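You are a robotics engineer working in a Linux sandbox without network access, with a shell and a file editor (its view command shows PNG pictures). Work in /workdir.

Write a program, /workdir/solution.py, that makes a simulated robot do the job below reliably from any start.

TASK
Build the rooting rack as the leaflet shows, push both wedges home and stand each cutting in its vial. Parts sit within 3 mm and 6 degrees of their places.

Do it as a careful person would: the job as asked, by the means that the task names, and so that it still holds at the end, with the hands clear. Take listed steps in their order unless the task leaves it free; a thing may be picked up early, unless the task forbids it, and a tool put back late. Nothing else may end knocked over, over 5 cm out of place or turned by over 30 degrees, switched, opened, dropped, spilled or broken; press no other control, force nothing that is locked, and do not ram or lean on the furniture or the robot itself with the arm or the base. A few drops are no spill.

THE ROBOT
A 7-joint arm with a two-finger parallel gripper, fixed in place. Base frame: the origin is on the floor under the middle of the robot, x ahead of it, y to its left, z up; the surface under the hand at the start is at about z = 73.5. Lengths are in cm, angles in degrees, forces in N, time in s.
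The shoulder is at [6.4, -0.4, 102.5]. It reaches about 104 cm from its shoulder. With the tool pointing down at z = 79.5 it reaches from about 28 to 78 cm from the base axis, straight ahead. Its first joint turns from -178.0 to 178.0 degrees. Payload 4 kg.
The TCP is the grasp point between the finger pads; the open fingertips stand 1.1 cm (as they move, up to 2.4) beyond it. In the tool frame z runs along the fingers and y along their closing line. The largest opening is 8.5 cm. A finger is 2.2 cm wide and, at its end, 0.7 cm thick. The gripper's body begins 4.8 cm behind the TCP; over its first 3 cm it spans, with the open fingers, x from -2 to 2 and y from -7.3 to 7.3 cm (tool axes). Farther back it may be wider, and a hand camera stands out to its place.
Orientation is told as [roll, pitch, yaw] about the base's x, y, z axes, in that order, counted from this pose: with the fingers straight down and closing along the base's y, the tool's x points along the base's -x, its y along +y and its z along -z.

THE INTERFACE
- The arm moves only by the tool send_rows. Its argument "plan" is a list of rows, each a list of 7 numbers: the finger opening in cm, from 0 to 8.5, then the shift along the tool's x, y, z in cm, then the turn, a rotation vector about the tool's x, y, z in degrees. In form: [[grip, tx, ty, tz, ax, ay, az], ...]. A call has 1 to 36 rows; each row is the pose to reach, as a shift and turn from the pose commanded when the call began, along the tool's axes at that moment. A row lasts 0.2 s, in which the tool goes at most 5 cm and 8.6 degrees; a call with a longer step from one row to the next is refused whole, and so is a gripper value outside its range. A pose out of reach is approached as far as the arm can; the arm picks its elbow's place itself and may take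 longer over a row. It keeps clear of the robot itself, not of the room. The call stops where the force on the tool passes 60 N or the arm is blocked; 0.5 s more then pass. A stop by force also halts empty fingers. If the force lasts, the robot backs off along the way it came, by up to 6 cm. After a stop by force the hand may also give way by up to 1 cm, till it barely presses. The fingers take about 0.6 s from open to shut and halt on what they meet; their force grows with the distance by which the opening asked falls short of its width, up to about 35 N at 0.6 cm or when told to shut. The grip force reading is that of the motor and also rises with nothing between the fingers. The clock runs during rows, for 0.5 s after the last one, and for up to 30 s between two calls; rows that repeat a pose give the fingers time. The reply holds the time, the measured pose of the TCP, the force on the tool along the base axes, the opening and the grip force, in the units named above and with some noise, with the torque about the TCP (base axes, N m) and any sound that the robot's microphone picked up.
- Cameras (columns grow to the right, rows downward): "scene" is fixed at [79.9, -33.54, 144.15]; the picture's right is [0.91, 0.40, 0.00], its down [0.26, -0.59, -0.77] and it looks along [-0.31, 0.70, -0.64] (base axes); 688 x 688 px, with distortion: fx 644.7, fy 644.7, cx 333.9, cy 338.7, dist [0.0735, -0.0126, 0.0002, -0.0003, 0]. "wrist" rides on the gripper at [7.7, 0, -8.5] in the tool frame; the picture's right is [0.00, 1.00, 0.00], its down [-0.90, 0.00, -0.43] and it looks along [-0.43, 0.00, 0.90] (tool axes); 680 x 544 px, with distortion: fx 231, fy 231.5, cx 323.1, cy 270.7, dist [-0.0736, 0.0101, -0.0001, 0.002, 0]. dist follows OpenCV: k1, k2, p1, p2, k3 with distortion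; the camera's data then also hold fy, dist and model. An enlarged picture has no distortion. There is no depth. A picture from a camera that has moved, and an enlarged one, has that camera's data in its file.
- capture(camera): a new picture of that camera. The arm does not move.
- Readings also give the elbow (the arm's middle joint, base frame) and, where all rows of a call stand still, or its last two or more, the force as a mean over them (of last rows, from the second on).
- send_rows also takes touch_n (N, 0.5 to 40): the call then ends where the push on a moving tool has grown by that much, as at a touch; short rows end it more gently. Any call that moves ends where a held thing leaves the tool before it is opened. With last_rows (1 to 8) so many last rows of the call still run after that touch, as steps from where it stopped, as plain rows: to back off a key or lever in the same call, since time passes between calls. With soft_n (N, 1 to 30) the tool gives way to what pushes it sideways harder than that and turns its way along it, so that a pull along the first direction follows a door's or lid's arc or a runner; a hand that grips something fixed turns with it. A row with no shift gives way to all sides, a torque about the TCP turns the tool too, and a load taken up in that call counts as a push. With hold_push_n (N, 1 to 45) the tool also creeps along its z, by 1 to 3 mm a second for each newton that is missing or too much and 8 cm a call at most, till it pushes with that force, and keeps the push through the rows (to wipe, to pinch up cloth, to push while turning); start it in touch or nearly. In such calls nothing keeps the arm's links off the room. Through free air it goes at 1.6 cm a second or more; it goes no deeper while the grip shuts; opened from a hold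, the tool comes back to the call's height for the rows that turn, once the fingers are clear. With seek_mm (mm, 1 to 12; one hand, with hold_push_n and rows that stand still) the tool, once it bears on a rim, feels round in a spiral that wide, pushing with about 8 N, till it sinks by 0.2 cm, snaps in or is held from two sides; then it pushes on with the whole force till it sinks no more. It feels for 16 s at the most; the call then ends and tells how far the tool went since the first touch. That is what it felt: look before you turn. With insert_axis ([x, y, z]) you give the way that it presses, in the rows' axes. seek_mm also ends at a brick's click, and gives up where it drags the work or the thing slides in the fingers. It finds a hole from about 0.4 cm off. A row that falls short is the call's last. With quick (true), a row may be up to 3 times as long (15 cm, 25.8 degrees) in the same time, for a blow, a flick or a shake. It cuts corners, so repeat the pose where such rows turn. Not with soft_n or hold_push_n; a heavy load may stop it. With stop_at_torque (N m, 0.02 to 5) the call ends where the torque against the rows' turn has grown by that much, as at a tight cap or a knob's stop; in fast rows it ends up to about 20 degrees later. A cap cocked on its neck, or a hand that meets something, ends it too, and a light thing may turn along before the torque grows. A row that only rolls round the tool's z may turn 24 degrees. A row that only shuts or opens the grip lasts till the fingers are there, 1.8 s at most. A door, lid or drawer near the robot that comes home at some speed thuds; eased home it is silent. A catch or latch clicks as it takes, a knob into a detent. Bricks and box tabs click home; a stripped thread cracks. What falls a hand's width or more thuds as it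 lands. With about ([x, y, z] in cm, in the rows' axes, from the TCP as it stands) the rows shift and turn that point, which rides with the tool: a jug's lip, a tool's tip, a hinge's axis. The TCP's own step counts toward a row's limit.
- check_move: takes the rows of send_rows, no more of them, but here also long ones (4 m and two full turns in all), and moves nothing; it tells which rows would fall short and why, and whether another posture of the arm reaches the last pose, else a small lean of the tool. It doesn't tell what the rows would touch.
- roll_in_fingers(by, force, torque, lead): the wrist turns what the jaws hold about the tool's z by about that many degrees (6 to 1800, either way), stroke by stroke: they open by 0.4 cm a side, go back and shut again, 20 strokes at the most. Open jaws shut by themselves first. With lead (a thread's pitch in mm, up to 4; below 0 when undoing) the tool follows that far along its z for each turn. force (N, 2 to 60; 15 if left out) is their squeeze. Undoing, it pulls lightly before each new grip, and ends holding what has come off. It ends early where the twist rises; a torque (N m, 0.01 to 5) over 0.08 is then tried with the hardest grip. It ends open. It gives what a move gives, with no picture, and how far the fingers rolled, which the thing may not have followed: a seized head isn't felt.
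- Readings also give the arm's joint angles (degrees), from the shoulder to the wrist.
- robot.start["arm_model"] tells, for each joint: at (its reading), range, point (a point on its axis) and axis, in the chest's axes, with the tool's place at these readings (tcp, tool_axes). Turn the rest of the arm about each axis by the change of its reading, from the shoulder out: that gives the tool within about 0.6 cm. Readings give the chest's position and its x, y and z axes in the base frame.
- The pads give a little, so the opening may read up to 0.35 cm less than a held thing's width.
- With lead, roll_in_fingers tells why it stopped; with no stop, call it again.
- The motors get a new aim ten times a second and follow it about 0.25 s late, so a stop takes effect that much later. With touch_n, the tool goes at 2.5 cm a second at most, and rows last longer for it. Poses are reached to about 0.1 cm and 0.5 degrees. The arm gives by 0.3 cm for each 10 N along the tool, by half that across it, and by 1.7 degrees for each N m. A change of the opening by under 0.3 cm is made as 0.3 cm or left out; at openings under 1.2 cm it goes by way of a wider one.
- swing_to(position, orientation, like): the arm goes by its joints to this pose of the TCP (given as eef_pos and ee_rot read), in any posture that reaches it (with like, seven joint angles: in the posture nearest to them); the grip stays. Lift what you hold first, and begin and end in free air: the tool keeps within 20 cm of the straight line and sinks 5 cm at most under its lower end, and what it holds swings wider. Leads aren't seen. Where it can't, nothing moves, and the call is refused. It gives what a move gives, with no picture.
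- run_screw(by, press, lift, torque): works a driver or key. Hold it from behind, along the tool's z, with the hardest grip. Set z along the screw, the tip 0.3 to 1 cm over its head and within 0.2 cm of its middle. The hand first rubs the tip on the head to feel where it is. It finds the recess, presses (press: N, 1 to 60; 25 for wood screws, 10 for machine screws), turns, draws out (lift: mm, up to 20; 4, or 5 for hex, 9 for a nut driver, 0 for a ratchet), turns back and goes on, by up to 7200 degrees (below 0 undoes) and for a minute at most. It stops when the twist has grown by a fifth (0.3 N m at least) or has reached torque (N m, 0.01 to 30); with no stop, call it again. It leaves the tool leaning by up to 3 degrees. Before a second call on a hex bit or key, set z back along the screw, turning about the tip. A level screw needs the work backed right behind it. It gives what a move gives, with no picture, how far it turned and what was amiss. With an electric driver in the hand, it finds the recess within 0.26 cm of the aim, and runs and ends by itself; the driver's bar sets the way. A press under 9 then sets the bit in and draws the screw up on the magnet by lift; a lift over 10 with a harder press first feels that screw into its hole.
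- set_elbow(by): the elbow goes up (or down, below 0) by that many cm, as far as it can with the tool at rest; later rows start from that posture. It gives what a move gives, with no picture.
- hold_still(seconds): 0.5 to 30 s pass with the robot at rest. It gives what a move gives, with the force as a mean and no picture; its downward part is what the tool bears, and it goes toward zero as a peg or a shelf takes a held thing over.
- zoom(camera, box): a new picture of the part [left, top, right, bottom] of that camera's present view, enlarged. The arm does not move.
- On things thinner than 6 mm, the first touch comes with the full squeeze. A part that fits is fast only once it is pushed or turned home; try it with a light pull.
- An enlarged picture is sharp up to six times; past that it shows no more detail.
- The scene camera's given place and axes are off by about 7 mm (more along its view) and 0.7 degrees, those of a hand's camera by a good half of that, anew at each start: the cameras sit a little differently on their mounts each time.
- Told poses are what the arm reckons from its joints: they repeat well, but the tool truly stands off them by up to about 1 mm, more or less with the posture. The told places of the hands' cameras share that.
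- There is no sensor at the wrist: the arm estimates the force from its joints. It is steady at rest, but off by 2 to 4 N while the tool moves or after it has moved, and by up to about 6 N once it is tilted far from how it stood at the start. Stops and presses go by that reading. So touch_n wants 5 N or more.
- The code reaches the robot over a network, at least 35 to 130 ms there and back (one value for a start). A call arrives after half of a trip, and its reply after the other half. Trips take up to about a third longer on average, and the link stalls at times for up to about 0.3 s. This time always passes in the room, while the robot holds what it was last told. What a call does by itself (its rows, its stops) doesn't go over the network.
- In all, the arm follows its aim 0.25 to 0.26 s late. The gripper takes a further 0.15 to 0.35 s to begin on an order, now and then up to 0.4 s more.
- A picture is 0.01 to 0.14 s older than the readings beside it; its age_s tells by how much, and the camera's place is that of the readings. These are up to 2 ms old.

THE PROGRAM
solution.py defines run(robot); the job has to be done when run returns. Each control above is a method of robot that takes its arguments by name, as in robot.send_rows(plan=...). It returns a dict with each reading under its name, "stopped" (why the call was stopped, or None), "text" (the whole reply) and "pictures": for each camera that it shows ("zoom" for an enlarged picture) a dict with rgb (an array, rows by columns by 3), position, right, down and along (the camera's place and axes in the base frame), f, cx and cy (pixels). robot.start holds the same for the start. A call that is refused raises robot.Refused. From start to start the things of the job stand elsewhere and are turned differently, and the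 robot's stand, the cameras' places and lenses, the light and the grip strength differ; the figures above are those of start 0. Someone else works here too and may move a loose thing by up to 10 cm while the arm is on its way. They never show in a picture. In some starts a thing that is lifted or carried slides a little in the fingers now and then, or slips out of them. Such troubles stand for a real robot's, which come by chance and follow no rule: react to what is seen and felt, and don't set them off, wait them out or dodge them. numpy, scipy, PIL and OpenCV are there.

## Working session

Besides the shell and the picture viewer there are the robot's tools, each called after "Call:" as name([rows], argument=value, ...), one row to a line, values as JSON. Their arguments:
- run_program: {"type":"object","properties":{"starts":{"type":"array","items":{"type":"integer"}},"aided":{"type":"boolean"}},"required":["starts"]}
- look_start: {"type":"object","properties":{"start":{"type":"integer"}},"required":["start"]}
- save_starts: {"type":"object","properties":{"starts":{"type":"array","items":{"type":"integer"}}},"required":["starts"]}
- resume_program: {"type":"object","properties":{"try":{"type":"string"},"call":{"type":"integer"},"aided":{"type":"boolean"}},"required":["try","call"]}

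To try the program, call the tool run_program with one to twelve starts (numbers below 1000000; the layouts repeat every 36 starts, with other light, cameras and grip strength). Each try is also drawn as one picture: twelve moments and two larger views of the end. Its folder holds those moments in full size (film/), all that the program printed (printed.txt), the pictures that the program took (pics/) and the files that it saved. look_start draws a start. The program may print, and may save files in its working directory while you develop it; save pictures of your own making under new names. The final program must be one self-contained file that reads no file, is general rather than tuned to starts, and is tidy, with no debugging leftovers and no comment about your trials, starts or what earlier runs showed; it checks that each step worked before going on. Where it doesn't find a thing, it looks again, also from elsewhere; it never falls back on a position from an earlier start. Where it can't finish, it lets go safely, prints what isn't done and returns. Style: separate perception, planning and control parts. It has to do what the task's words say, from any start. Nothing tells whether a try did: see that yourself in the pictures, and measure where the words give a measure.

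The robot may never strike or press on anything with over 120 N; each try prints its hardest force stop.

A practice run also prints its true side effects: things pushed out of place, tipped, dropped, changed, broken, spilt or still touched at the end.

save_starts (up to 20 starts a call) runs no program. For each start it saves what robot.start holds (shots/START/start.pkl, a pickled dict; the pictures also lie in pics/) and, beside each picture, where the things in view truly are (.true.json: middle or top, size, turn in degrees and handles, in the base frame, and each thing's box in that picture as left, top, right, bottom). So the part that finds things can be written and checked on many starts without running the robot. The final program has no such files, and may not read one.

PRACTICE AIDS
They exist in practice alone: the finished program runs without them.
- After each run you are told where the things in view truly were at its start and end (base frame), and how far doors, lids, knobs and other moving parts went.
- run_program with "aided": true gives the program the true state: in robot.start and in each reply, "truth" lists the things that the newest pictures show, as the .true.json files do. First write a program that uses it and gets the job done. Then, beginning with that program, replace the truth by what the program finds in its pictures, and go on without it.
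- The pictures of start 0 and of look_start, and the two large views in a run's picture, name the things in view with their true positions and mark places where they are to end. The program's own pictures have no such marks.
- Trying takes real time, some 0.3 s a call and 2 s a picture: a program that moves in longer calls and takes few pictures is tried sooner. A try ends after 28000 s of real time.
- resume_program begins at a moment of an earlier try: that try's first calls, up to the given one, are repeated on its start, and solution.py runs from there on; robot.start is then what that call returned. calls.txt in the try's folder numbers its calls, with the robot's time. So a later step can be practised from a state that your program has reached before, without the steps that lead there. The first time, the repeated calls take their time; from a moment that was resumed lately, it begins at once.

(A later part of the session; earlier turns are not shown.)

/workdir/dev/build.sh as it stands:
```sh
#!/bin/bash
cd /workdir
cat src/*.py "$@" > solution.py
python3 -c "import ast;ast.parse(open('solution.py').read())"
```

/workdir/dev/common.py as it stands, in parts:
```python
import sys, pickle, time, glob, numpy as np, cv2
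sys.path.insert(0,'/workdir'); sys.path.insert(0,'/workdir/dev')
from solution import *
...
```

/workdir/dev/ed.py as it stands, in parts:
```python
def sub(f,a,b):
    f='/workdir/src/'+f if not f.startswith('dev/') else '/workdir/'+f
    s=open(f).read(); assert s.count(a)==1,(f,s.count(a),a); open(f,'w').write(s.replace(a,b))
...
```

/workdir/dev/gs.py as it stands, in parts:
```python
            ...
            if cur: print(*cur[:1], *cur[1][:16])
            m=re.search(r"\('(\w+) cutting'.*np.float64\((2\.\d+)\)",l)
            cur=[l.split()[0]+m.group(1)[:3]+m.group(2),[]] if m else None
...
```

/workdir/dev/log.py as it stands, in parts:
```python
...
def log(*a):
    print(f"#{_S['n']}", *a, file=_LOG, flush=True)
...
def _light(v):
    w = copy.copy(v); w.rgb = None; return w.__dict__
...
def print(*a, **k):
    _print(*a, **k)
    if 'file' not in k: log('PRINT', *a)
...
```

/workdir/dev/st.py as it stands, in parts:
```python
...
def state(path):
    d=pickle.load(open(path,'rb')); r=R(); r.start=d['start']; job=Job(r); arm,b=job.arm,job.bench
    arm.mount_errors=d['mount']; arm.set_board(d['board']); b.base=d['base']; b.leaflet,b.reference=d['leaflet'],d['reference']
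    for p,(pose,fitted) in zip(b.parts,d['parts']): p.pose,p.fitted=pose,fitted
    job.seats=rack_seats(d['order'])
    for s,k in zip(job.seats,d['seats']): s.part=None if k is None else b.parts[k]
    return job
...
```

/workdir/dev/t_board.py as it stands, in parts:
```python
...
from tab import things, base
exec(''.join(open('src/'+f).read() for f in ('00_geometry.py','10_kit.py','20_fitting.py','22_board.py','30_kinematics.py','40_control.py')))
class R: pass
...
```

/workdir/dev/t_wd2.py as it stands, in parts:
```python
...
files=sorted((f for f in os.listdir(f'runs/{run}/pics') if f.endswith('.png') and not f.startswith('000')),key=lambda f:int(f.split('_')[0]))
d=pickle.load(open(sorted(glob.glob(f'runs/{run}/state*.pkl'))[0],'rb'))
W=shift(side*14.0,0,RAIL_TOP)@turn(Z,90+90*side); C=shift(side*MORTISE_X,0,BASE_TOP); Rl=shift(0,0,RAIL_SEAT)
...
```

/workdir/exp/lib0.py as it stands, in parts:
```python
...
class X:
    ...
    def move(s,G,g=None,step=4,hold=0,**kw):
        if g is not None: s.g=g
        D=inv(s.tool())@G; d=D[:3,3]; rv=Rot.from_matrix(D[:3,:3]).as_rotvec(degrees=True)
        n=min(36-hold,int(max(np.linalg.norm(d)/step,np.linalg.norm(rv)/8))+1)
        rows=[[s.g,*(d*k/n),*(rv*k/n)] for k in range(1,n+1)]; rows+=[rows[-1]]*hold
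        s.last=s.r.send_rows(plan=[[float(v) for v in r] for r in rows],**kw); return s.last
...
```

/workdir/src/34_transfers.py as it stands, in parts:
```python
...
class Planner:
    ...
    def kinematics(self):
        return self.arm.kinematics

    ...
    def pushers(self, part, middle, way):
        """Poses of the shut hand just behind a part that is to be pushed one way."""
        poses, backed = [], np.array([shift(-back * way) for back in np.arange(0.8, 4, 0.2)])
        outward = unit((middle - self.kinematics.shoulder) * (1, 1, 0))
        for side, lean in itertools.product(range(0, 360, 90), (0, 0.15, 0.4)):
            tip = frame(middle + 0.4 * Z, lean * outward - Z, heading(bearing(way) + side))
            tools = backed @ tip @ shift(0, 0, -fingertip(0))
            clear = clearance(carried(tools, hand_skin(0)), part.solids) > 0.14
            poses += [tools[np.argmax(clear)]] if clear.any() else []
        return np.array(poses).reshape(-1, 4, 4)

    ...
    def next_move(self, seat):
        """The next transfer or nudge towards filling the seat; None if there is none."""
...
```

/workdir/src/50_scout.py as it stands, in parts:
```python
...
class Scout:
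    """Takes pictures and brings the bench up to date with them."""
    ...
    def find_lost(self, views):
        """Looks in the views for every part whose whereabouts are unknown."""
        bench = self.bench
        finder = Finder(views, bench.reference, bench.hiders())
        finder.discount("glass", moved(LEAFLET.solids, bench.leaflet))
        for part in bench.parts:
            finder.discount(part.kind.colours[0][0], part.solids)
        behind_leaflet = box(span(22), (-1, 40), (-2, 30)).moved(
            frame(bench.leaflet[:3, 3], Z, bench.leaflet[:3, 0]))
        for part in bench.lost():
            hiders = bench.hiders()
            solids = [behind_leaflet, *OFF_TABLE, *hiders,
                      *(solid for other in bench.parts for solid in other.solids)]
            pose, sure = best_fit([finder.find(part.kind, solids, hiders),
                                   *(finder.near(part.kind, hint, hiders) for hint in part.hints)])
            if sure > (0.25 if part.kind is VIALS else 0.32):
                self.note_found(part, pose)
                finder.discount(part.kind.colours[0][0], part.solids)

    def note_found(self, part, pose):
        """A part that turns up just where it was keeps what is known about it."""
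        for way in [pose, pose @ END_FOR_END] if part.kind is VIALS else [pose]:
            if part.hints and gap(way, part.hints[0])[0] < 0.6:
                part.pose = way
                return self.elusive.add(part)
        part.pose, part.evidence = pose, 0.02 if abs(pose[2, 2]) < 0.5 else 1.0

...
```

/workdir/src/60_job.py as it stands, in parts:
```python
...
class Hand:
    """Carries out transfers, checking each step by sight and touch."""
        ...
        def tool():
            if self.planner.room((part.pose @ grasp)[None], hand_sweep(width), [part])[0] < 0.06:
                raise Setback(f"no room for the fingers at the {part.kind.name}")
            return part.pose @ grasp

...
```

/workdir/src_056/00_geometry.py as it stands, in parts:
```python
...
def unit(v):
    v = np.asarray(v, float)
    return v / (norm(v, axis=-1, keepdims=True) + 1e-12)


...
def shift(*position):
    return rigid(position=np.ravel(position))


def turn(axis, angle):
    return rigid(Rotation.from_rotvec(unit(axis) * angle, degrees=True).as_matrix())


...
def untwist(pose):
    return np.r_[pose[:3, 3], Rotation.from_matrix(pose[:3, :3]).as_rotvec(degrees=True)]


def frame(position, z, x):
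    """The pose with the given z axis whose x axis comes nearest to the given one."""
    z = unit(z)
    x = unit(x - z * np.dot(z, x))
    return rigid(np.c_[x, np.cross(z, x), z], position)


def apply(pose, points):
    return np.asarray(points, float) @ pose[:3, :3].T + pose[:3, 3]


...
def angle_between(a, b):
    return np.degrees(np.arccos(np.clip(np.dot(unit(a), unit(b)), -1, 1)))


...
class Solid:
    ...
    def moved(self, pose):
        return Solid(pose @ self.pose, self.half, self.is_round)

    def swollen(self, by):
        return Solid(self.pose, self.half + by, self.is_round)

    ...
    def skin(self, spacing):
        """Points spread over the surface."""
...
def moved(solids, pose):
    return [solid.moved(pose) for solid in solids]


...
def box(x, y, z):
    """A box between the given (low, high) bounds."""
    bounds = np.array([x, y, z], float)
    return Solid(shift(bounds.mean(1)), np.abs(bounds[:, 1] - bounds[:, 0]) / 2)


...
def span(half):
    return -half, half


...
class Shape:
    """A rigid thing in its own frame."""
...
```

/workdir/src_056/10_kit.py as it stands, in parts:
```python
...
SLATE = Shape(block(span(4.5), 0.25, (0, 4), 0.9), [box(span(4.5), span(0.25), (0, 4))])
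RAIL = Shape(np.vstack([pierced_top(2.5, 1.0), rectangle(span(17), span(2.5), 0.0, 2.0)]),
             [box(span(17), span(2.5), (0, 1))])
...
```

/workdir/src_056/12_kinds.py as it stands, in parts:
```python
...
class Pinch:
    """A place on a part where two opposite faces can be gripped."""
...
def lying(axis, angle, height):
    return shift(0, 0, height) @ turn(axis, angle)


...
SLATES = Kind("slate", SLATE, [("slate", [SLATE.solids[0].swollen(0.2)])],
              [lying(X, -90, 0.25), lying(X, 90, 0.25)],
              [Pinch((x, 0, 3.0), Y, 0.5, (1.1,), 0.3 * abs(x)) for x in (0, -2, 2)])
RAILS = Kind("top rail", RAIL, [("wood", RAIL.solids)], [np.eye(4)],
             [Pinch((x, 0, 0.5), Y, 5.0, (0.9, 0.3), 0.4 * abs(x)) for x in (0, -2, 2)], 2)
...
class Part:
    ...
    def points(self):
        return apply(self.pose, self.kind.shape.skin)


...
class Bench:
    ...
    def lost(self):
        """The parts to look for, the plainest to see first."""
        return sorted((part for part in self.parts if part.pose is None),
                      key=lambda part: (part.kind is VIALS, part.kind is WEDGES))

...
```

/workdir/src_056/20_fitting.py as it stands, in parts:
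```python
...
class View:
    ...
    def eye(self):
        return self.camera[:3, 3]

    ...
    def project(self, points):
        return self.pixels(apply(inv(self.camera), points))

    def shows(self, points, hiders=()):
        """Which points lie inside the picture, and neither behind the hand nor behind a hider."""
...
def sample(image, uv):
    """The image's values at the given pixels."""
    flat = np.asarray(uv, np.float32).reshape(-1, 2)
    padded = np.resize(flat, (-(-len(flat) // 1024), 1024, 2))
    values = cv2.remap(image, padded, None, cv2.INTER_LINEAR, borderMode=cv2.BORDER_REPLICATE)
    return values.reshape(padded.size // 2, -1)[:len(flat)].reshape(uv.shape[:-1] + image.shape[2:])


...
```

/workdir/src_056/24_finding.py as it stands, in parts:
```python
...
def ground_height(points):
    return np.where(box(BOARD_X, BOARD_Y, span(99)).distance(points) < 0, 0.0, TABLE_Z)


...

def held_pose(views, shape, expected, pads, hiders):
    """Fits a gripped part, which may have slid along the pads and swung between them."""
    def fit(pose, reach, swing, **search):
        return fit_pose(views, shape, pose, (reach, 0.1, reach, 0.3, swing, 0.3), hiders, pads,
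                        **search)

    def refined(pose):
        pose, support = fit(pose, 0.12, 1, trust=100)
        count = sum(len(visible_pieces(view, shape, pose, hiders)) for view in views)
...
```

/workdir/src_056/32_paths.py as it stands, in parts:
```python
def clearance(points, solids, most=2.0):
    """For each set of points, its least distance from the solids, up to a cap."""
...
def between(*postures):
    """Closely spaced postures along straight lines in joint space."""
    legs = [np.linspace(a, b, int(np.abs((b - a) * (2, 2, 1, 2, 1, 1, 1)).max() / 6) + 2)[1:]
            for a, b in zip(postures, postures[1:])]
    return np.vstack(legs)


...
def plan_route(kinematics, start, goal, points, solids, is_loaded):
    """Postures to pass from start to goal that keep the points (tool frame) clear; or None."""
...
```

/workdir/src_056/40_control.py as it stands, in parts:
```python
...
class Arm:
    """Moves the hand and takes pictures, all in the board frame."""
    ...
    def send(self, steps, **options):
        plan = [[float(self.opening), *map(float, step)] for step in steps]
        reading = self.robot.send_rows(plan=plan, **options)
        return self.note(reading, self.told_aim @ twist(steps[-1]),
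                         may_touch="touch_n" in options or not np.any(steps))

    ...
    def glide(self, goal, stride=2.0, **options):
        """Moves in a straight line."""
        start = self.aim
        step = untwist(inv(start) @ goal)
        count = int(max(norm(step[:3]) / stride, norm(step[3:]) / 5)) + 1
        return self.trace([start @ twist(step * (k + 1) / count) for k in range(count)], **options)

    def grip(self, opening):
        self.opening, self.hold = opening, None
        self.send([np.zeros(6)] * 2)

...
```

```bash
cd /workdir; cp -r src src_061; cat > /tmp/e.py <<'EOF'
import sys; sys.path.insert(0,'/workdir/dev')
from ed import *
sub('10_kit.py','''RAIL = Shape(''','''LETTERING = box(span(3.6), span(0.25), (2.0, 3.1))  # on both faces
UPSIDE_DOWN = shift(4 * Z) @ turn(Y, 180)
RAIL = Shape(''')
sub('12_kinds.py','''              [lying(X, -90, 0.25), lying(X, 90, 0.25)],
              [Pinch((x, 0, 3.0), Y, 0.5, (1.1,), 0.3 * abs(x)) for x in (0, -2, 2)])
''','''              [np.eye(4), lying(X, 90, 0.25), lying(Y, 90, 4.5), lying(Y, -90, 4.5)],
              [*(Pinch((x, 0, 3.0), Y, 0.5, (1.1,), 0.3 * abs(x)) for x in (0, -2, 2)),
               Pinch((0, 0, 2.0), Z, 4.0, (0.0, -0.4, -0.63, -0.92), 2.0)])
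''')
sub('24_finding.py','''def held_pose(''','''def lettering_up(views, pose, hiders):
    """A slate's pose, turned so that the pale band lies where the lettering belongs."""
    def paleness(way):
        band = apply(way, LETTERING.skin(0.3))
        solids = [*hiders, SLATE.solids[0].swollen(-0.05).moved(way)]
        return np.vstack([sample(view.rgb, view.project(band))[view.shows(band, solids)]
                          for view in views]).mean()

    pose = max(pose, pose @ UPSIDE_DOWN, key=paleness)
    return pose if pose[0, 0] > 0 else pose @ turn(Z, 180)


def held_pose(''')
sub('50_scout.py','''                self.note_found(part, pose)
''','''                is_slate = part.kind is SLATES
                self.note_found(part, lettering_up(views, pose, hiders) if is_slate else pose)
''')
sub('34_transfers.py','''        outward = unit((middle - self.kinematics.shoulder) * (1, 1, 0))
''','''        outward = unit((middle - self.kinematics.shoulder) * (1, 1, 0))
        middle = middle + min(0.4, part.points[:, 2].max() - middle[2] - 0.25) * Z
''')
sub('34_transfers.py','frame(middle + 0.4 * Z, lean','frame(middle, lean')
EOF
python3 /tmp/e.py; dev/build.sh; cat > dev/t_x.py <<'EOF'
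from common import *
from st import state
rng=np.random.default_rng(0)
for run in ['057_start1609','057_start1300','057_start1416']:
    ps=sorted(glob.glob(f'runs/{run}/state*.pkl'),key=lambda s:int(s.split('state')[1][:-4]))
    p=next(p for p in ps if state(p).seats[1].part)
    for k in range(4):
        job=state(p); b=job.bench; seat=job.seats[2]; part=b.parts[2]
        while 1:
            part.pose=shift(rng.uniform(-40,-5),rng.uniform(-12,8),0)@turn(Z,rng.uniform(0,360))@lying(X,90*rng.choice([-1,1]),0.25)
            if clearance(part.points[None],[s for s in b.solids(part) if s not in b.GROUND])[0]>0.05 and ground_height(part.points).min()==0: break
        out=[part.pose[:3,3]]; t=time.process_time()
        for i in range(6):
            m=job.planner.next_move(seat)
            if m is None: out.append(None); break
            if isinstance(m,Nudge): out.append(('nudge',m.stroke)); m.part.pose=m.goal; continue
            tl=lambda T: round(angle_between(T[:3,2],-Z))
            out.append((m.part.kind.name,m.width,tl(m.part.pose@m.grasp),tl(m.goal@m.grasp),m.goal[2,:3].round(),round(m.cost,1))); m.part.pose=m.goal
            if m.seat: break
        print(run,str(out).replace('np.float64','').replace('array',''),round(time.process_time()-t),flush=True)
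EOF
OMP_NUM_THREADS=1 timeout 570 dev/py dev/t_x.py
```

```text
057_start1609 [([-14.83, -11.68,   0.25]), ('slate', (4.0), 30, 60, ([1., 0., 0.]), (16.1)), ('slate', (0.5), 40, 50, ([0., 0., 1.]), (4.1))] 10
057_start1609 [([-37.46, -11.64,   0.25]), ('slate', (4.0), 30, 60, ([1., 0., 0.]), (12.8)), ('slate', (0.5), 40, 50, ([0., 0., 1.]), (4.1))] 10
057_start1609 [([-13.81, -10.27,   0.25]), None] 2
057_start1609 [([-16.69,  -7.6 ,   0.25]), ('slate', (4.0), 30, 60, ([1., 0., 0.]), (12.8)), ('slate', (0.5), 40, 50, ([0., 0., 1.]), (4.1))] 11
057_start1300 [([-10.7 , -11.71,   0.25]), ('slate', (4.0), 30, 60, ([-1.,  0.,  0.]), (12.4)), ('slate', (0.5), 40, 50, ([0., 0., 1.]), (7.8))] 12
057_start1300 [([-11.92,  -9.55,   0.25]), ('slate', (4.0), 30, 60, ([1., 0., 0.]), (12.4)), ('slate', (0.5), 60, 30, ([0., 0., 1.]), (4.0))] 12
057_start1300 [([-12.63,  -6.57,   0.25]), ('slate', (4.0), 40, 50, ([1., 0., 0.]), (12.9)), ('slate', (0.5), 60, 30, ([0., 0., 1.]), (2.8))] 11
057_start1300 [([-17.39,  -8.01,   0.25]), ('slate', (4.0), 40, 50, ([-1.,  0.,  0.]), (13.1)), ('slate', (0.5), 60, 30, ([0., 0., 1.]), (3.2))] 11
057_start1416 [([-11.39,  -9.53,   0.25]), ('slate', (4.0), 20, 70, ([1., 0., 0.]), (14.7)), ('slate', (0.5), 60, 30, ([0., 0., 1.]), (3.0))] 10
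057_start1416 [([-10.39,  -9.27,   0.25]), ('slate', (4.0), 10, 80, ([-1.,  0.,  0.]), (20.6)), ('slate', (0.5), 40, 50, ([0., 0., 1.]), (3.9))] 10
057_start1416 [([ -5.27, -11.68,   0.25]), ('slate', (4.0), 30, 60, ([-1.,  0.,  0.]), (13.5)), ('slate', (0.5), 60, 30, ([0., 0., 1.]), (3.1))] 11
057_start1416 [([-10.02, -12.  ,   0.25]), ('slate', (4.0), 30, 60, ([-1.,  0.,  0.]), (13.4)), ('slate', (0.5), 60, 30, ([0., 0., 1.]), (3.1))] 13
```

```bash
cd /workdir; cat > dev/drops.py <<'EOF'

# ---- practice only: deliberate drops ----
_P = dict(slate=0.7, cheek=0.15, top=0.35, wedge=0.2, vial=0.1)
_pick, _rise, _travel, _fl = Hand.pick, Hand.rise, Arm.travel, Scout.find_lost
def _rng(arm):
    return _S.setdefault('rng', np.random.default_rng(int(abs(arm.robot.start['pictures']['scene']['f']) * 1000 + _SALT)))
_SALT = 0
def _drop(arm):
    op, hold = arm.opening, arm.hold
    print('DROP', _S['job'].hand.move.part.kind.name, arm.tool[:3, 3])
    arm.grip(arm.width + 0.4); arm.opening, arm.hold = op, hold; arm.send([np.zeros(6)] * 2)
def pick(self, move):
    r = _rng(self.arm); name = move.part.kind.name.split()[0]; done = _S.setdefault('dropped', set())
    _S['mode'] = None
    if move.part not in done and r.random() < _P.get(name, 0.1):
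        done.add(move.part); _S['mode'] = 'rise' if r.random() < 0.45 else 'way'
    return _pick(self, move)
def rise(self):
    if self.move and _S.get('mode') == 'rise':
        _S['mode'] = None; self.arm.glide(shift(_rng(self.arm).uniform(0.5, 9) * Z) @ self.arm.aim, 3.0); _drop(self.arm)
    return _rise(self)
def travel(self, posture, points, solids):
    if self.hold and _S.get('mode') == 'way':
        _S['mode'] = None
        route = plan_route(self.kinematics, self.joints, posture, points, solids, self.hold)
        if route is not None:
            path = between(self.joints, *route)
            _travel(self, path[int(_rng(self).uniform(0.05, 0.95) * len(path))], points, solids); _drop(self)
    return _travel(self, posture, points, solids)
def find_lost(self, views):
    b = self.bench; seen = []
    for v in views:
        for t in _TRUTH.get(v.call, []):
            p = apply(inv(self.arm.board), t['centre'])
            if not any(n == t['name'] and norm(p - q) < 0.5 for n, q, _, _ in seen): seen.append((t['name'], p, round((t['yaw'] - untwist(self.arm.board)[5] + 180) % 360 - 180), t.get('tilt')))
    if len(b.lost()) < 8:
        pickle.dump(dict(views=[_light(v) for v in views], base=b.base, leaflet=b.leaflet, reference=b.reference, parts=[(p.pose, p.fitted, p.hints) for p in b.parts], truth=seen), open(f"search{_S['n']}.pkl", 'wb'))
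        for part in b.lost():
            key = part.kind.name.split()[-1]
            known = [apply(o.pose, o.kind.shape.skin.mean(0)) for o in b.parts if o.pose is not None]
            log('TRUTH', [t for t in seen if key in t[0] and min(norm(known - t[1], axis=1)) > 1.2])
    return _fl(self, views)
Hand.pick, Hand.rise, Arm.travel, Scout.find_lost = pick, rise, travel, find_lost
_TRUTH = {}
_look = Arm.look
def look(self, camera='wrist'):
    v = _look(self, camera); _TRUTH[v.call] = _S['truth'] or []; return v
Arm.look = look
EOF
dev/build.sh dev/log.py dev/drops.py; python3 -c "print([n%36 for n in (1620,1657,1694,1731,1772,1811,1849,1886,1924,1962,2000,2037)])"
```

```text
[0, 1, 2, 3, 8, 11, 13, 14, 16, 18, 20, 21]
```

Call:
run_program(starts=[1620,1657,1694,1731,1772,1811,1849,1886], aided=true)

```text
start 1620: the program ran to its end; ended at 1300 s after 582 calls; force stops 0; side effects: none; picture: runs/062_start1620/film.png
truly, at the start (base frame, cm): side cheek middle [37.9, 60.6, 79.6], turned -45.0 degrees; locking wedge middle [26.0, 53.2, 75.4], turned -36.0 degrees; side cheek middle [69.8, 28.7, 79.6], turned -45.0 degrees; locking wedge middle [34.3, 49.9, 75.4], turned -43.0 degrees; top rail middle [40.4, 31.2, 76.1], turned -45.0 degrees; rooting vial middle [28.7, 66.8, 79.9], turned -136.0 degrees; tradescantia cutting middle [75.2, 24.7, 75.8], turned -2.0 degrees; rooting vial middle [36.1, 83.1, 74.9], turned 136.0 degrees; pothos cutting middle [45.0, 38.3, 75.8], turned 13.0 degrees; rooting vial middle [21.6, 69.7, 79.9], turned -154.0 degrees; coleus cutting middle [64.0, 1.5, 75.8], turned 114.0 degrees; rooting vial middle [18.3, 51.0, 79.9], turned -27.0 degrees; philodendron cutting middle [73.7, 8.9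, 75.8], turned -62.0 degrees; slate sign middle [30.9, 69.0, 76.8], turned -45.0 degrees
truly, at the end (base frame, cm): side cheek middle [38.1, 63.8, 76.3], turned 64.0 degrees; locking wedge middle [26.0, 53.2, 75.4], turned -36.0 degrees; side cheek middle [43.1, 53.4, 80.2], turned -45.0 degrees; locking wedge middle [34.3, 49.9, 75.4], turned -43.0 degrees; top rail middle [40.4, 31.2, 76.1], turned -45.0 degrees; rooting vial middle [28.7, 66.8, 79.9], turned -136.0 degrees; tradescantia cutting middle [75.2, 24.7, 75.8], turned -2.0 degrees; rooting vial middle [36.1, 83.1, 74.9], turned 136.0 degrees; pothos cutting middle [45.0, 38.3, 75.8], turned 13.0 degrees; rooting vial middle [21.6, 69.7, 79.9], turned -154.0 degrees; coleus cutting middle [64.0, 1.5, 75.8], turned 114.0 degrees; rooting vial middle [18.3, 51.0, 79.9], turned -27.0 degrees; philodendron cutting middle [73.7, 8.9, 75.8], turned -62.0 degrees; slate sign middle [30.9, 69.0, 76.8], turned -45.0 degrees; work board middle [47.7, 38.5, 76.6], turned -45.0 degrees; rooting rack base middle [52.8, 43.6, 75.4], turned -45.0 degrees
DROP cheek [-17.33   0.57  21.38]
left cheek: it slipped out of the fingers
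right cheek: no cheek is to be had
right cheek: no cheek is to be had
right cheek: no cheek is to be had
right cheek: no cheek is to be had
right cheek: no cheek is to be had
right cheek: no cheek is to be had
right cheek: no cheek is to be had
right cheek: no cheek is to be had
right cheek: no cheek is to be had
right cheek: no cheek is to be had
right cheek: no cheek is to be had
right cheek: no cheek is to be had
right cheek: no cheek is to be had
right cheek: no cheek is to be had
right cheek: no cheek is to be had
right cheek: no cheek is to be had
right cheek: no cheek is to be had
right cheek: no cheek is to be had
right cheek: no cheek is to be had
right cheek: no cheek is to be had
right cheek: no cheek is to be had
right cheek: no cheek is to be had
right cheek: no cheek is to be had
right cheek: no cheek is to be had
Giving up: the right cheek could not be fitted.
Not done: right cheek, slate, top rail, left wedge, right wedge, vial 1, vial 2, vial 3, vial 4, purple cutting, green cutting, red cutting, yellow cutting
calls 582 real 1796 t 1299.8

start 1657: the program ran to its end; ended at 1607 s after 941 calls; force stops 0; side effects: none; picture: runs/062_start1657/film.png
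truly, at the start (base frame, cm): side cheek middle [54.6, 6.0, 79.6], turned -90.0 degrees; locking wedge middle [51.6, 18.6, 75.4], turned -178.0 degrees; side cheek middle [54.7, -39.0, 79.6], turned -90.0 degrees; locking wedge middle [56.2, -42.7, 75.4], turned -164.0 degrees; top rail middle [35.7, -16.5, 76.1], turned -90.0 degrees; rooting vial middle [31.1, 11.1, 79.9], turned -141.0 degrees; tradescantia cutting middle [34.7, -45.6, 75.7], turned 115.0 degrees; rooting vial middle [45.4, 23.7, 79.9], turned 136.0 degrees; pothos cutting middle [39.1, -58.0, 75.7], turned 22.0 degrees; rooting vial middle [69.1, 13.8, 74.9], turned 89.0 degrees; coleus cutting middle [46.9, -55.7, 75.8], turned -86.0 degrees; rooting vial middle [42.4, -17.2, 79.9], turned -109.0 degrees; philodendron cutting middle [50.2, -48.3, 75.8], turned -1.0 degrees; slate sign middle [55.6, 17.0, 76.8], turned -90.0 degrees; rooting rack base middle [53.2, -16.5, 75.4], turned -90.0 degrees; leaflet middle [77.2, -13.5, 86.8], turned -92.0 degrees
truly, at the end (base frame, cm): side cheek middle [53.1, -30.3, 80.2], turned -90.0 degrees; locking wedge middle [53.2, -2.5, 84.4], turned -90.0 degrees; side cheek middle [53.2, -2.7, 80.2], turned -90.0 degrees; locking wedge middle [53.1, -30.6, 84.4], turned 90.0 degrees; top rail middle [53.2, -16.5, 82.9], turned -90.0 degrees; rooting vial middle [53.2, -13.4, 80.7], turned -141.0 degrees; tradescantia cutting middle [53.2, -6.9, 87.8], turned -159.0 degrees; rooting vial middle [53.2, -19.7, 80.7], turned 30.0 degrees; pothos cutting middle [53.2, -13.4, 87.7], turned 151.0 degrees; rooting vial middle [53.2, -26.2, 80.7], turned -58.0 degrees; coleus cutting middle [53.2, -19.8, 87.7], turned 124.0 degrees; rooting vial middle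 [53.2, -6.9, 80.7], turned -79.0 degrees; philodendron cutting middle [53.2, -26.2, 87.8], turned 107.0 degrees; slate sign middle [49.7, -16.5, 77.2], turned -90.0 degrees; work board middle [45.9, -16.5, 76.6], turned -90.0 degrees; rooting rack base middle [53.2, -16.5, 75.4], turned -90.0 degrees
DROP cheek [-18.08   0.96  21.32]
left cheek: it slipped out of the fingers
right cheek: the cheek is not where it was
slate: the slate has slid in the fingers
DROP wedge [-17.91   0.    18.05]
left wedge: it slipped out of the fingers
left wedge: it slipped out of the fingers
vial 3: the vial lies otherwise than it seemed
Not done: nothing
calls 937 real 2542 t 1607.1

start 1694: the program ran to its end; ended at 1569 s after 784 calls; force stops 0; side effects: none; picture: runs/062_start1694/film.png
truly, at the start (base frame, cm): side cheek middle [34.4, 57.0, 79.6], turned -45.0 degrees; locking wedge middle [18.3, 59.3, 75.4], turned -137.0 degrees; side cheek middle [66.2, 25.2, 79.6], turned -45.0 degrees; locking wedge middle [63.2, 37.2, 75.4], turned 144.0 degrees; top rail middle [36.9, 27.7, 76.1], turned -45.0 degrees; rooting vial middle [28.2, 46.5, 79.9], turned 73.0 degrees; tradescantia cutting middle [74.9, 28.0, 75.0], turned -61.0 degrees; rooting vial middle [24.9, 60.8, 79.9], turned -147.0 degrees; pothos cutting middle [71.8, 3.6, 75.8], turned 10.0 degrees; rooting vial middle [23.1, 51.2, 79.9], turned 95.0 degrees; coleus cutting middle [66.0, 0.9, 75.8], turned -9.0 degrees; rooting vial middle [12.2, 56.9, 79.9], turned 148.0 degrees; philodendron cutting middle [58.0, -0.1, 75.6], turned -55.0 degrees; slate sign middle [27.3, 65.5, 76.8], turned -45.0 degrees; work board middle [44.1, 34.9, 76.6], turned -45.0 degrees; rooting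 rack base middle [49.3, 40.1, 75.4], turned -45.0 degrees
truly, at the end (base frame, cm): side cheek middle [39.6, 49.9, 80.2], turned -45.0 degrees; locking wedge middle [18.3, 59.4, 75.4], turned -137.0 degrees; side cheek middle [59.1, 30.4, 80.2], turned -45.0 degrees; locking wedge middle [63.3, 37.2, 75.4], turned 144.0 degrees; top rail middle [43.3, 33.7, 74.9], turned -41.0 degrees; rooting vial middle [28.2, 46.5, 79.9], turned 73.0 degrees; tradescantia cutting middle [74.9, 28.0, 75.0], turned -61.0 degrees; rooting vial middle [24.9, 60.8, 79.9], turned -147.0 degrees; pothos cutting middle [71.8, 3.7, 75.8], turned 10.0 degrees; rooting vial middle [23.1, 51.2, 79.9], turned 95.0 degrees; coleus cutting middle [66.0, 0.9, 75.8], turned -9.0 degrees; rooting vial middle [12.3, 57.0, 79.9], turned 148.0 degrees; philodendron cutting middle [58.0, -0.1, 75.6], turned -55.0 degrees; slate sign middle [46.8, 37.6, 77.2], turned -45.0 degrees; work board middle [44.1, 35.0, 76.6], turned -45.0 degrees; rooting rack base middle [49.3, 40.1, 75.4], turned -45.0 degrees
left cheek: something close by is not where it was
DROP slate [-35.66   2.41  10.55]
slate: it slipped out of the fingers
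slate: no slate is to be had
slate: the slate is not where it was
solution.py:967: RuntimeWarning: Mean of empty slice.
  for view in views]).mean()
  ret = ret.dtype.type(ret / rcount)
slate: the slate lies otherwise than it seemed
slate: the slate lies otherwise than it seemed
slate: the slate lies otherwise than it seemed
slate: no slate is to be had
DROP top rail [ 0.08 -4.78 15.58]
top rail: it slipped out of the fingers
top rail: no top rail is to be had
top rail: no top rail is to be had
top rail: no top rail is to be had
top rail: no top rail is to be had
top rail: no top rail is to be had
top rail: no top rail is to be had
top rail: no top rail is to be had
top rail: no top rail is to be had
top rail: no top rail is to be had
top rail: no top rail is to be had
top rail: no top rail is to be had
top rail: no top rail is to be had
top rail: no top rail is to be had
top rail: no top rail is to be had
top rail: no top rail is to be had
top rail: no top rail is to be had
top rail: no top rail is to be had
top rail: no top rail is to be had
top rail: no top rail is to be had
top rail: no top rail is to be had
top rail: no top rail is to be had
top rail: no top rail is to be had
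top rail: no top rail is to be had
Giving up: the top rail could not be fitted.
Not done: top rail, left wedge, right wedge, vial 1, vial 2, vial 3, vial 4, purple cutting, green cutting, red cutting, yellow cutting
calls 784 real 2095 t 1569.4

start 1731: the program ran to its end; ended at 1246 s after 580 calls; force stops 0; side effects: none; picture: runs/062_start1731/film.png
truly, at the start (base frame, cm): side cheek middle [41.5, 50.0, 79.6], turned -45.0 degrees; locking wedge middle [15.0, 45.2, 75.4], turned -64.0 degrees; side cheek middle [73.3, 18.1, 79.6], turned -45.0 degrees; locking wedge middle [77.9, -4.7, 75.4], turned -102.0 degrees; top rail middle [43.9, 20.6, 76.1], turned -45.0 degrees; rooting vial middle [31.1, 56.1, 79.9], turned -48.0 degrees; tradescantia cutting middle [59.3, -0.1, 75.8], turned -142.0 degrees; rooting vial middle [55.2, 45.0, 79.9], turned 7.0 degrees; pothos cutting middle [77.8, 9.2, 75.8], turned 86.0 degrees; rooting vial middle [38.5, 35.7, 79.9], turned 91.0 degrees; coleus cutting middle [56.7, 20.2, 75.8], turned 33.0 degrees; rooting vial middle [61.7, 39.0, 79.9], turned -46.0 degrees; philodendron cutting middle [69.0, -7.4, 75.8], turned 42.0 degrees; slate sign middle [34.4, 58.4, 76.8], turned -45.0 degrees
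truly, at the end (base frame, cm): side cheek middle [46.6, 42.8, 80.2], turned -45.0 degrees; locking wedge middle [15.0, 45.2, 75.4], turned -64.0 degrees; side cheek middle [66.1, 23.3, 80.2], turned -45.0 degrees; locking wedge middle [77.9, -4.7, 75.4], turned -102.0 degrees; top rail middle [43.9, 20.6, 76.1], turned -45.0 degrees; rooting vial middle [22.3, 55.8, 79.9], turned -50.0 degrees; tradescantia cutting middle [59.3, -0.1, 75.8], turned -142.0 degrees; rooting vial middle [55.2, 45.0, 79.9], turned 7.0 degrees; pothos cutting middle [77.8, 9.2, 75.8], turned 86.0 degrees; rooting vial middle [38.5, 35.7, 79.9], turned 91.0 degrees; coleus cutting middle [56.7, 20.2, 75.8], turned 33.0 degrees; rooting vial middle [61.7, 39.0, 79.9], turned -46.0 degrees; philodendron cutting middle [69.0, -7.4, 75.8], turned 42.0 degrees; slate sign middle [52.0, 34.5, 76.6], turned 140.0 degrees; work board middle [51.2, 27.9, 76.6], turned -45.0 degrees; rooting rack base middle [56.3, 33.0, 75.4], turned -45.0 degrees
DROP slate [-8.89  0.85 19.01]
slate: it slipped out of the fingers
slate: no slate is to be had
slate: no slate is to be had
slate: no room for the fingers at the slate
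DROP vial [-34.    -1.47  19.4 ]
slate: it slipped out of the fingers
slate: no slate is to be had
slate: no slate is to be had
slate: no slate is to be had
slate: no slate is to be had
slate: the slate lies otherwise than it seemed
slate: the slate lies otherwise than it seemed
slate: the slate was not gripped
slate: no slate is to be had
slate: no slate is to be had
slate: no slate is to be had
slate: no slate is to be had
slate: no slate is to be had
slate: no slate is to be had
slate: no slate is to be had
slate: the slate lies otherwise than it seemed
slate: the slate was not gripped
slate: no slate is to be had
slate: the slate was not gripped
Giving up: the slate could not be fitted.
Not done: slate, top rail, left wedge, right wedge, vial 1, vial 2, vial 3, vial 4, purple cutting, green cutting, red cutting, yellow cutting
calls 580 real 1792 t 1245.6

start 1772: the program ran to its end; ended at 2126 s after 1065 calls; force stops 0; side effects: none; picture: runs/062_start1772/film.png
truly, at the start (base frame, cm): side cheek middle [34.4, 57.0, 79.6], turned -45.0 degrees; locking wedge middle [19.1, 67.5, 75.4], turned -67.0 degrees; side cheek middle [66.2, 25.2, 79.6], turned -45.0 degrees; locking wedge middle [60.1, 38.9, 75.4], turned 136.0 degrees; top rail middle [36.9, 27.7, 76.1], turned -45.0 degrees; rooting vial middle [38.4, 38.4, 79.9], turned -109.0 degrees; tradescantia cutting middle [72.1, 29.7, 75.7], turned -141.0 degrees; rooting vial middle [23.9, 51.9, 79.9], turned 102.0 degrees; pothos cutting middle [61.0, 23.8, 76.1], turned 27.0 degrees; rooting vial middle [42.1, 30.7, 79.9], turned -12.0 degrees; coleus cutting middle [74.1, 19.6, 75.8], turned -115.0 degrees; rooting vial middle [16.0, 59.8, 79.9], turned 180.0 degrees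; philodendron cutting middle [74.1, 8.7, 75.8], turned 119.0 degrees; slate sign middle [27.3, 65.5, 76.8], turned -45.0 degrees; work board middle [44.1, 34.9, 76.6], turned -45.0 degrees; rooting rack base middle [49.3, 40.1, 75.4], turned -45.0 degrees
truly, at the end (base frame, cm): side cheek middle [39.5, 49.8, 80.2], turned -45.0 degrees; locking wedge middle [39.3, 50.0, 84.4], turned -45.0 degrees; side cheek middle [59.0, 30.3, 80.2], turned -45.0 degrees; locking wedge middle [59.2, 30.2, 84.4], turned 135.0 degrees; top rail middle [49.3, 40.1, 82.9], turned -45.0 degrees; rooting vial middle [42.5, 46.9, 80.7], turned -124.0 degrees; tradescantia cutting middle [72.1, 29.7, 75.7], turned -141.0 degrees; rooting vial middle [47.0, 42.3, 80.7], turned 103.0 degrees; pothos cutting middle [51.7, 22.1, 75.8], turned 13.0 degrees; rooting vial middle [59.3, 21.1, 80.3], turned 0.0 degrees; coleus cutting middle [74.1, 19.6, 75.8], turned -115.0 degrees; rooting vial middle [51.5, 37.9, 80.7], turned 179.0 degrees; philodendron cutting middle [74.1, 8.7, 75.8], turned 119.0 degrees; slate sign middle [46.8, 37.6, 77.2], turned -45.0 degrees; work board middle [44.1, 34.9, 76.6], turned -45.0 degrees; rooting rack base middle [49.2, 40.1, 75.4], turned -45.0 degrees
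DROP slate [-35.53   2.49   8.65]
slate: it slipped out of the fingers
DROP wedge [ 40.66 -19.02   4.94]
right wedge: it slipped out of the fingers
DROP vial [16.6  -4.53 24.54]
vial 3: it slipped out of the fingers
vial 4: no vial is to be had
vial 4: no vial is to be had
vial 4: no vial is to be had
vial 4: no vial is to be had
vial 4: no vial is to be had
vial 4: no vial is to be had
vial 4: no vial is to be had
vial 4: no vial is to be had
vial 4: no vial is to be had
vial 4: no vial is to be had
vial 4: no vial is to be had
vial 4: no vial is to be had
vial 4: no vial is to be had
vial 4: no vial is to be had
vial 4: no vial is to be had
vial 4: no vial is to be had
vial 4: no vial is to be had
vial 4: no vial is to be had
vial 4: no vial is to be had
vial 4: no vial is to be had
vial 4: no vial is to be had
vial 4: no vial is to be had
vial 4: no vial is to be had
vial 4: no vial is to be had
Giving up: the vial 4 could not be fitted.
Not done: vial 4, purple cutting, green cutting, red cutting, yellow cutting
calls 1065 real 2808 t 2125.5

start 1811: the program ran to its end; ended at 1293 s after 843 calls; force stops 0; side effects: none; picture: runs/062_start1811/film.png
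truly, at the start (base frame, cm): side cheek middle [37.9, 53.5, 79.6], turned -45.0 degrees; locking wedge middle [53.9, 46.0, 75.4], turned -57.0 degrees; side cheek middle [69.8, 21.7, 79.6], turned -45.0 degrees; locking wedge middle [63.0, -4.8, 75.4], turned 54.0 degrees; top rail middle [40.4, 24.2, 76.1], turned -45.0 degrees; rooting vial middle [12.0, 48.6, 79.9], turned -70.0 degrees; tradescantia cutting middle [77.6, 17.5, 75.8], turned 165.0 degrees; rooting vial middle [24.8, 59.8, 79.9], turned -84.0 degrees; pothos cutting middle [75.6, 10.0, 75.8], turned -125.0 degrees; rooting vial middle [36.7, 41.6, 79.9], turned -136.0 degrees; coleus cutting middle [57.9, 12.4, 76.0], turned 131.0 degrees; rooting vial middle [44.0, 56.7, 79.9], turned 59.0 degrees; philodendron cutting middle [47.3, 28.5, 75.8], turned -153.0 degrees; slate sign middle [30.9, 62.0, 76.8], turned -45.0 degrees; work board middle [47.7, 31.4, 76.6], turned -45.0 degrees
truly, at the end (base frame, cm): side cheek middle [43.0, 46.3, 80.2], turned -45.0 degrees; locking wedge middle [62.7, 26.6, 84.4], turned 135.0 degrees; side cheek middle [62.6, 26.8, 80.2], turned -45.0 degrees; locking wedge middle [42.9, 46.4, 84.4], turned -45.0 degrees; top rail middle [52.8, 36.5, 82.9], turned -45.0 degrees; rooting vial middle [59.6, 29.7, 80.7], turned -175.0 degrees; tradescantia cutting middle [45.9, 43.3, 87.8], turned -23.0 degrees; rooting vial middle [55.0, 34.3, 80.7], turned -159.0 degrees; pothos cutting middle [50.6, 38.8, 87.7], turned 167.0 degrees; rooting vial middle [46.0, 43.3, 80.7], turned -150.0 degrees; coleus cutting middle [55.1, 34.3, 87.7], turned -156.0 degrees; rooting vial middle [50.6, 38.8, 80.7], turned 74.0 degrees; philodendron cutting middle [59.6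, 29.8, 87.8], turned -163.0 degrees; slate sign middle [50.4, 34.1, 77.2], turned -45.0 degrees; work board middle [47.7, 31.4, 76.6], turned -45.0 degrees; rooting rack base middle [52.8, 36.5, 75.4], turned -45.0 degrees
left cheek: something close by is not where it was
DROP wedge [-0.79  4.77 15.28]
right wedge: it slipped out of the fingers
DROP purple cutting [-37.91  -8.07   6.42]
purple cutting: the purple cutting does not sit in its place
red cutting: the red cutting lies otherwise than it seemed
Not done: nothing
calls 842 real 2183 t 1293.0

start 1849: the program ran to its end; ended at 1377 s after 582 calls; force stops 0; side effects: none; picture: runs/062_start1849/film.png
truly, at the start (base frame, cm): side cheek middle [59.6, 16.0, 79.6], turned -90.0 degrees; locking wedge middle [48.7, -3.5, 75.4], turned -58.0 degrees; side cheek middle [59.7, -29.0, 79.6], turned -90.0 degrees; locking wedge middle [66.1, -26.1, 75.4], turned -69.0 degrees; top rail middle [40.7, -6.5, 76.1], turned -90.0 degrees; rooting vial middle [56.0, 26.8, 79.9], turned 14.0 degrees; tradescantia cutting middle [48.2, -16.1, 75.8], turned 158.0 degrees; rooting vial middle [54.9, 21.1, 79.9], turned 23.0 degrees; pothos cutting middle [61.0, -33.6, 75.8], turned -73.0 degrees; rooting vial middle [48.9, 5.0, 79.9], turned -30.0 degrees; coleus cutting middle [47.7, -25.4, 75.8], turned 165.0 degrees; rooting vial middle [52.7, 35.4, 79.9], turned 59.0 degrees; philodendron cutting middle [55.2, -39.8, 75.8], turned -162.0 degrees; slate sign middle [60.6, 27.0, 76.8], turned -90.0 degrees; work board middle [50.9, -6.5, 76.6], turned -90.0 degrees; rooting rack base middle [58.2, -6.5, 75.4], turned -90.0 degrees
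truly, at the end (base frame, cm): side cheek middle [68.8, 14.4, 76.7], turned -74.0 degrees; locking wedge middle [48.7, -3.5, 75.4], turned -58.0 degrees; side cheek middle [58.1, 7.4, 80.2], turned -90.0 degrees; locking wedge middle [66.1, -26.1, 75.4], turned -69.0 degrees; top rail middle [40.7, -6.5, 76.1], turned -90.0 degrees; rooting vial middle [56.0, 26.8, 79.9], turned 14.0 degrees; tradescantia cutting middle [48.2, -16.1, 75.8], turned 158.0 degrees; rooting vial middle [54.9, 21.1, 79.9], turned 23.0 degrees; pothos cutting middle [61.0, -33.6, 75.8], turned -73.0 degrees; rooting vial middle [48.9, 5.0, 79.9], turned -30.0 degrees; coleus cutting middle [47.7, -25.4, 75.8], turned 165.0 degrees; rooting vial middle [52.7, 35.4, 79.9], turned 59.0 degrees; philodendron cutting middle [55.2, -39.8, 75.8], turned -162.0 degrees; slate sign middle [60.6, 27.0, 76.8], turned -90.0 degrees; work board middle [50.9, -6.5, 76.6], turned -90.0 degrees; rooting rack base middle [58.1, -6.5, 75.4], turned -90.0 degrees
DROP cheek [-19.56   1.07  21.19]
left cheek: it slipped out of the fingers
right cheek: no cheek is to be had
right cheek: no cheek is to be had
right cheek: no cheek is to be had
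right cheek: no cheek is to be had
right cheek: no cheek is to be had
right cheek: no cheek is to be had
right cheek: no cheek is to be had
right cheek: no cheek is to be had
right cheek: no cheek is to be had
right cheek: no cheek is to be had
right cheek: no cheek is to be had
right cheek: no cheek is to be had
right cheek: no cheek is to be had
right cheek: no cheek is to be had
right cheek: no cheek is to be had
right cheek: no cheek is to be had
right cheek: no cheek is to be had
right cheek: no cheek is to be had
right cheek: no cheek is to be had
right cheek: no cheek is to be had
right cheek: no cheek is to be had
right cheek: no cheek is to be had
right cheek: no cheek is to be had
right cheek: no cheek is to be had
Giving up: the right cheek could not be fitted.
Not done: right cheek, slate, top rail, left wedge, right wedge, vial 1, vial 2, vial 3, vial 4, purple cutting, green cutting, red cutting, yellow cutting
calls 582 real 1937 t 1377.2

start 1886: the program ran to its end; ended at 1727 s after 1059 calls; force stops 0; side effects: none; picture: runs/062_start1886/film.png
truly, at the start (base frame, cm): side cheek middle [30.9, 53.5, 79.6], turned -45.0 degrees; locking wedge middle [14.9, 58.0, 75.4], turned -17.0 degrees; side cheek middle [62.7, 21.7, 79.6], turned -45.0 degrees; locking wedge middle [40.2, 25.7, 75.4], turned 103.0 degrees; top rail middle [33.3, 24.1, 76.1], turned -45.0 degrees; rooting vial middle [29.6, 62.7, 79.9], turned 34.0 degrees; tradescantia cutting middle [72.7, 9.2, 75.8], turned 120.0 degrees; rooting vial middle [34.9, 58.7, 79.9], turned -12.0 degrees; pothos cutting middle [24.5, 25.0, 75.8], turned -132.0 degrees; rooting vial middle [6.9, 47.9, 79.9], turned 126.0 degrees; coleus cutting middle [49.3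, 19.3, 75.8], turned 16.0 degrees; rooting vial middle [16.8, 46.0, 79.9], turned 18.0 degrees; philodendron cutting middle [47.4, 5.6, 75.8], turned -104.0 degrees; slate sign middle [23.8, 62.0, 76.8], turned -45.0 degrees; work board middle [40.6, 31.4, 76.6], turned -45.0 degrees; rooting rack base middle [45.7, 36.5, 75.4], turned -45.0 degrees
truly, at the end (base frame, cm): side cheek middle [35.5, 46.0, 80.2], turned -44.0 degrees; locking wedge middle [35.2, 46.3, 84.4], turned -46.0 degrees; side cheek middle [55.4, 26.9, 80.3], turned -43.0 degrees; locking wedge middle [55.6, 26.7, 84.4], turned 137.0 degrees; top rail middle [45.4, 36.4, 82.9], turned -44.0 degrees; rooting vial middle [47.7, 34.2, 80.7], turned 31.0 degrees; tradescantia cutting middle [27.9, 40.6, 75.8], turned 18.0 degrees; rooting vial middle [38.4, 43.1, 80.7], turned 1.0 degrees; pothos cutting middle [43.1, 38.7, 87.7], turned -147.0 degrees; rooting vial middle [52.3, 29.8, 80.7], turned 31.0 degrees; coleus cutting middle [47.7, 34.3, 87.7], turned -175.0 degrees; rooting vial middle [43.1, 38.6, 80.7], turned -29.0 degrees; philodendron cutting middle [52.3, 29.8, 87.8], turned -162.0 degrees; slate sign middle [43.0, 33.9, 77.2], turned -44.0 degrees; work board middle [40.6, 31.4, 76.6], turned -45.0 degrees; rooting rack base middle [45.4, 36.5, 75.4], turned -44.0 degrees
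DROP cheek [22.45  1.39 14.72]
right cheek: it slipped out of the fingers
DROP top rail [  0.02 -17.45   6.  ]
top rail: it slipped out of the fingers
left wedge: the hand was held up
left wedge: the hand was held up
left wedge: the hand was held up
left wedge: the hand was held up
left wedge: the hand was held up
left wedge: the wedge did not go home
left wedge: the wedge does not sit in its place
left wedge: the wedge lies otherwise than it seemed
left wedge: no wedge is to be had
left wedge: the wedge lies otherwise than it seemed
left wedge: no room for the fingers at the wedge
left wedge: no wedge is to be had
left wedge: no room for the fingers at the wedge
left wedge: no wedge is to be had
green cutting: the green cutting has slid in the fingers
green cutting: the green cutting does not sit in its place
right wedge: it has eased out
Not done: nothing
calls 1059 real 2560 t 1726.9
```

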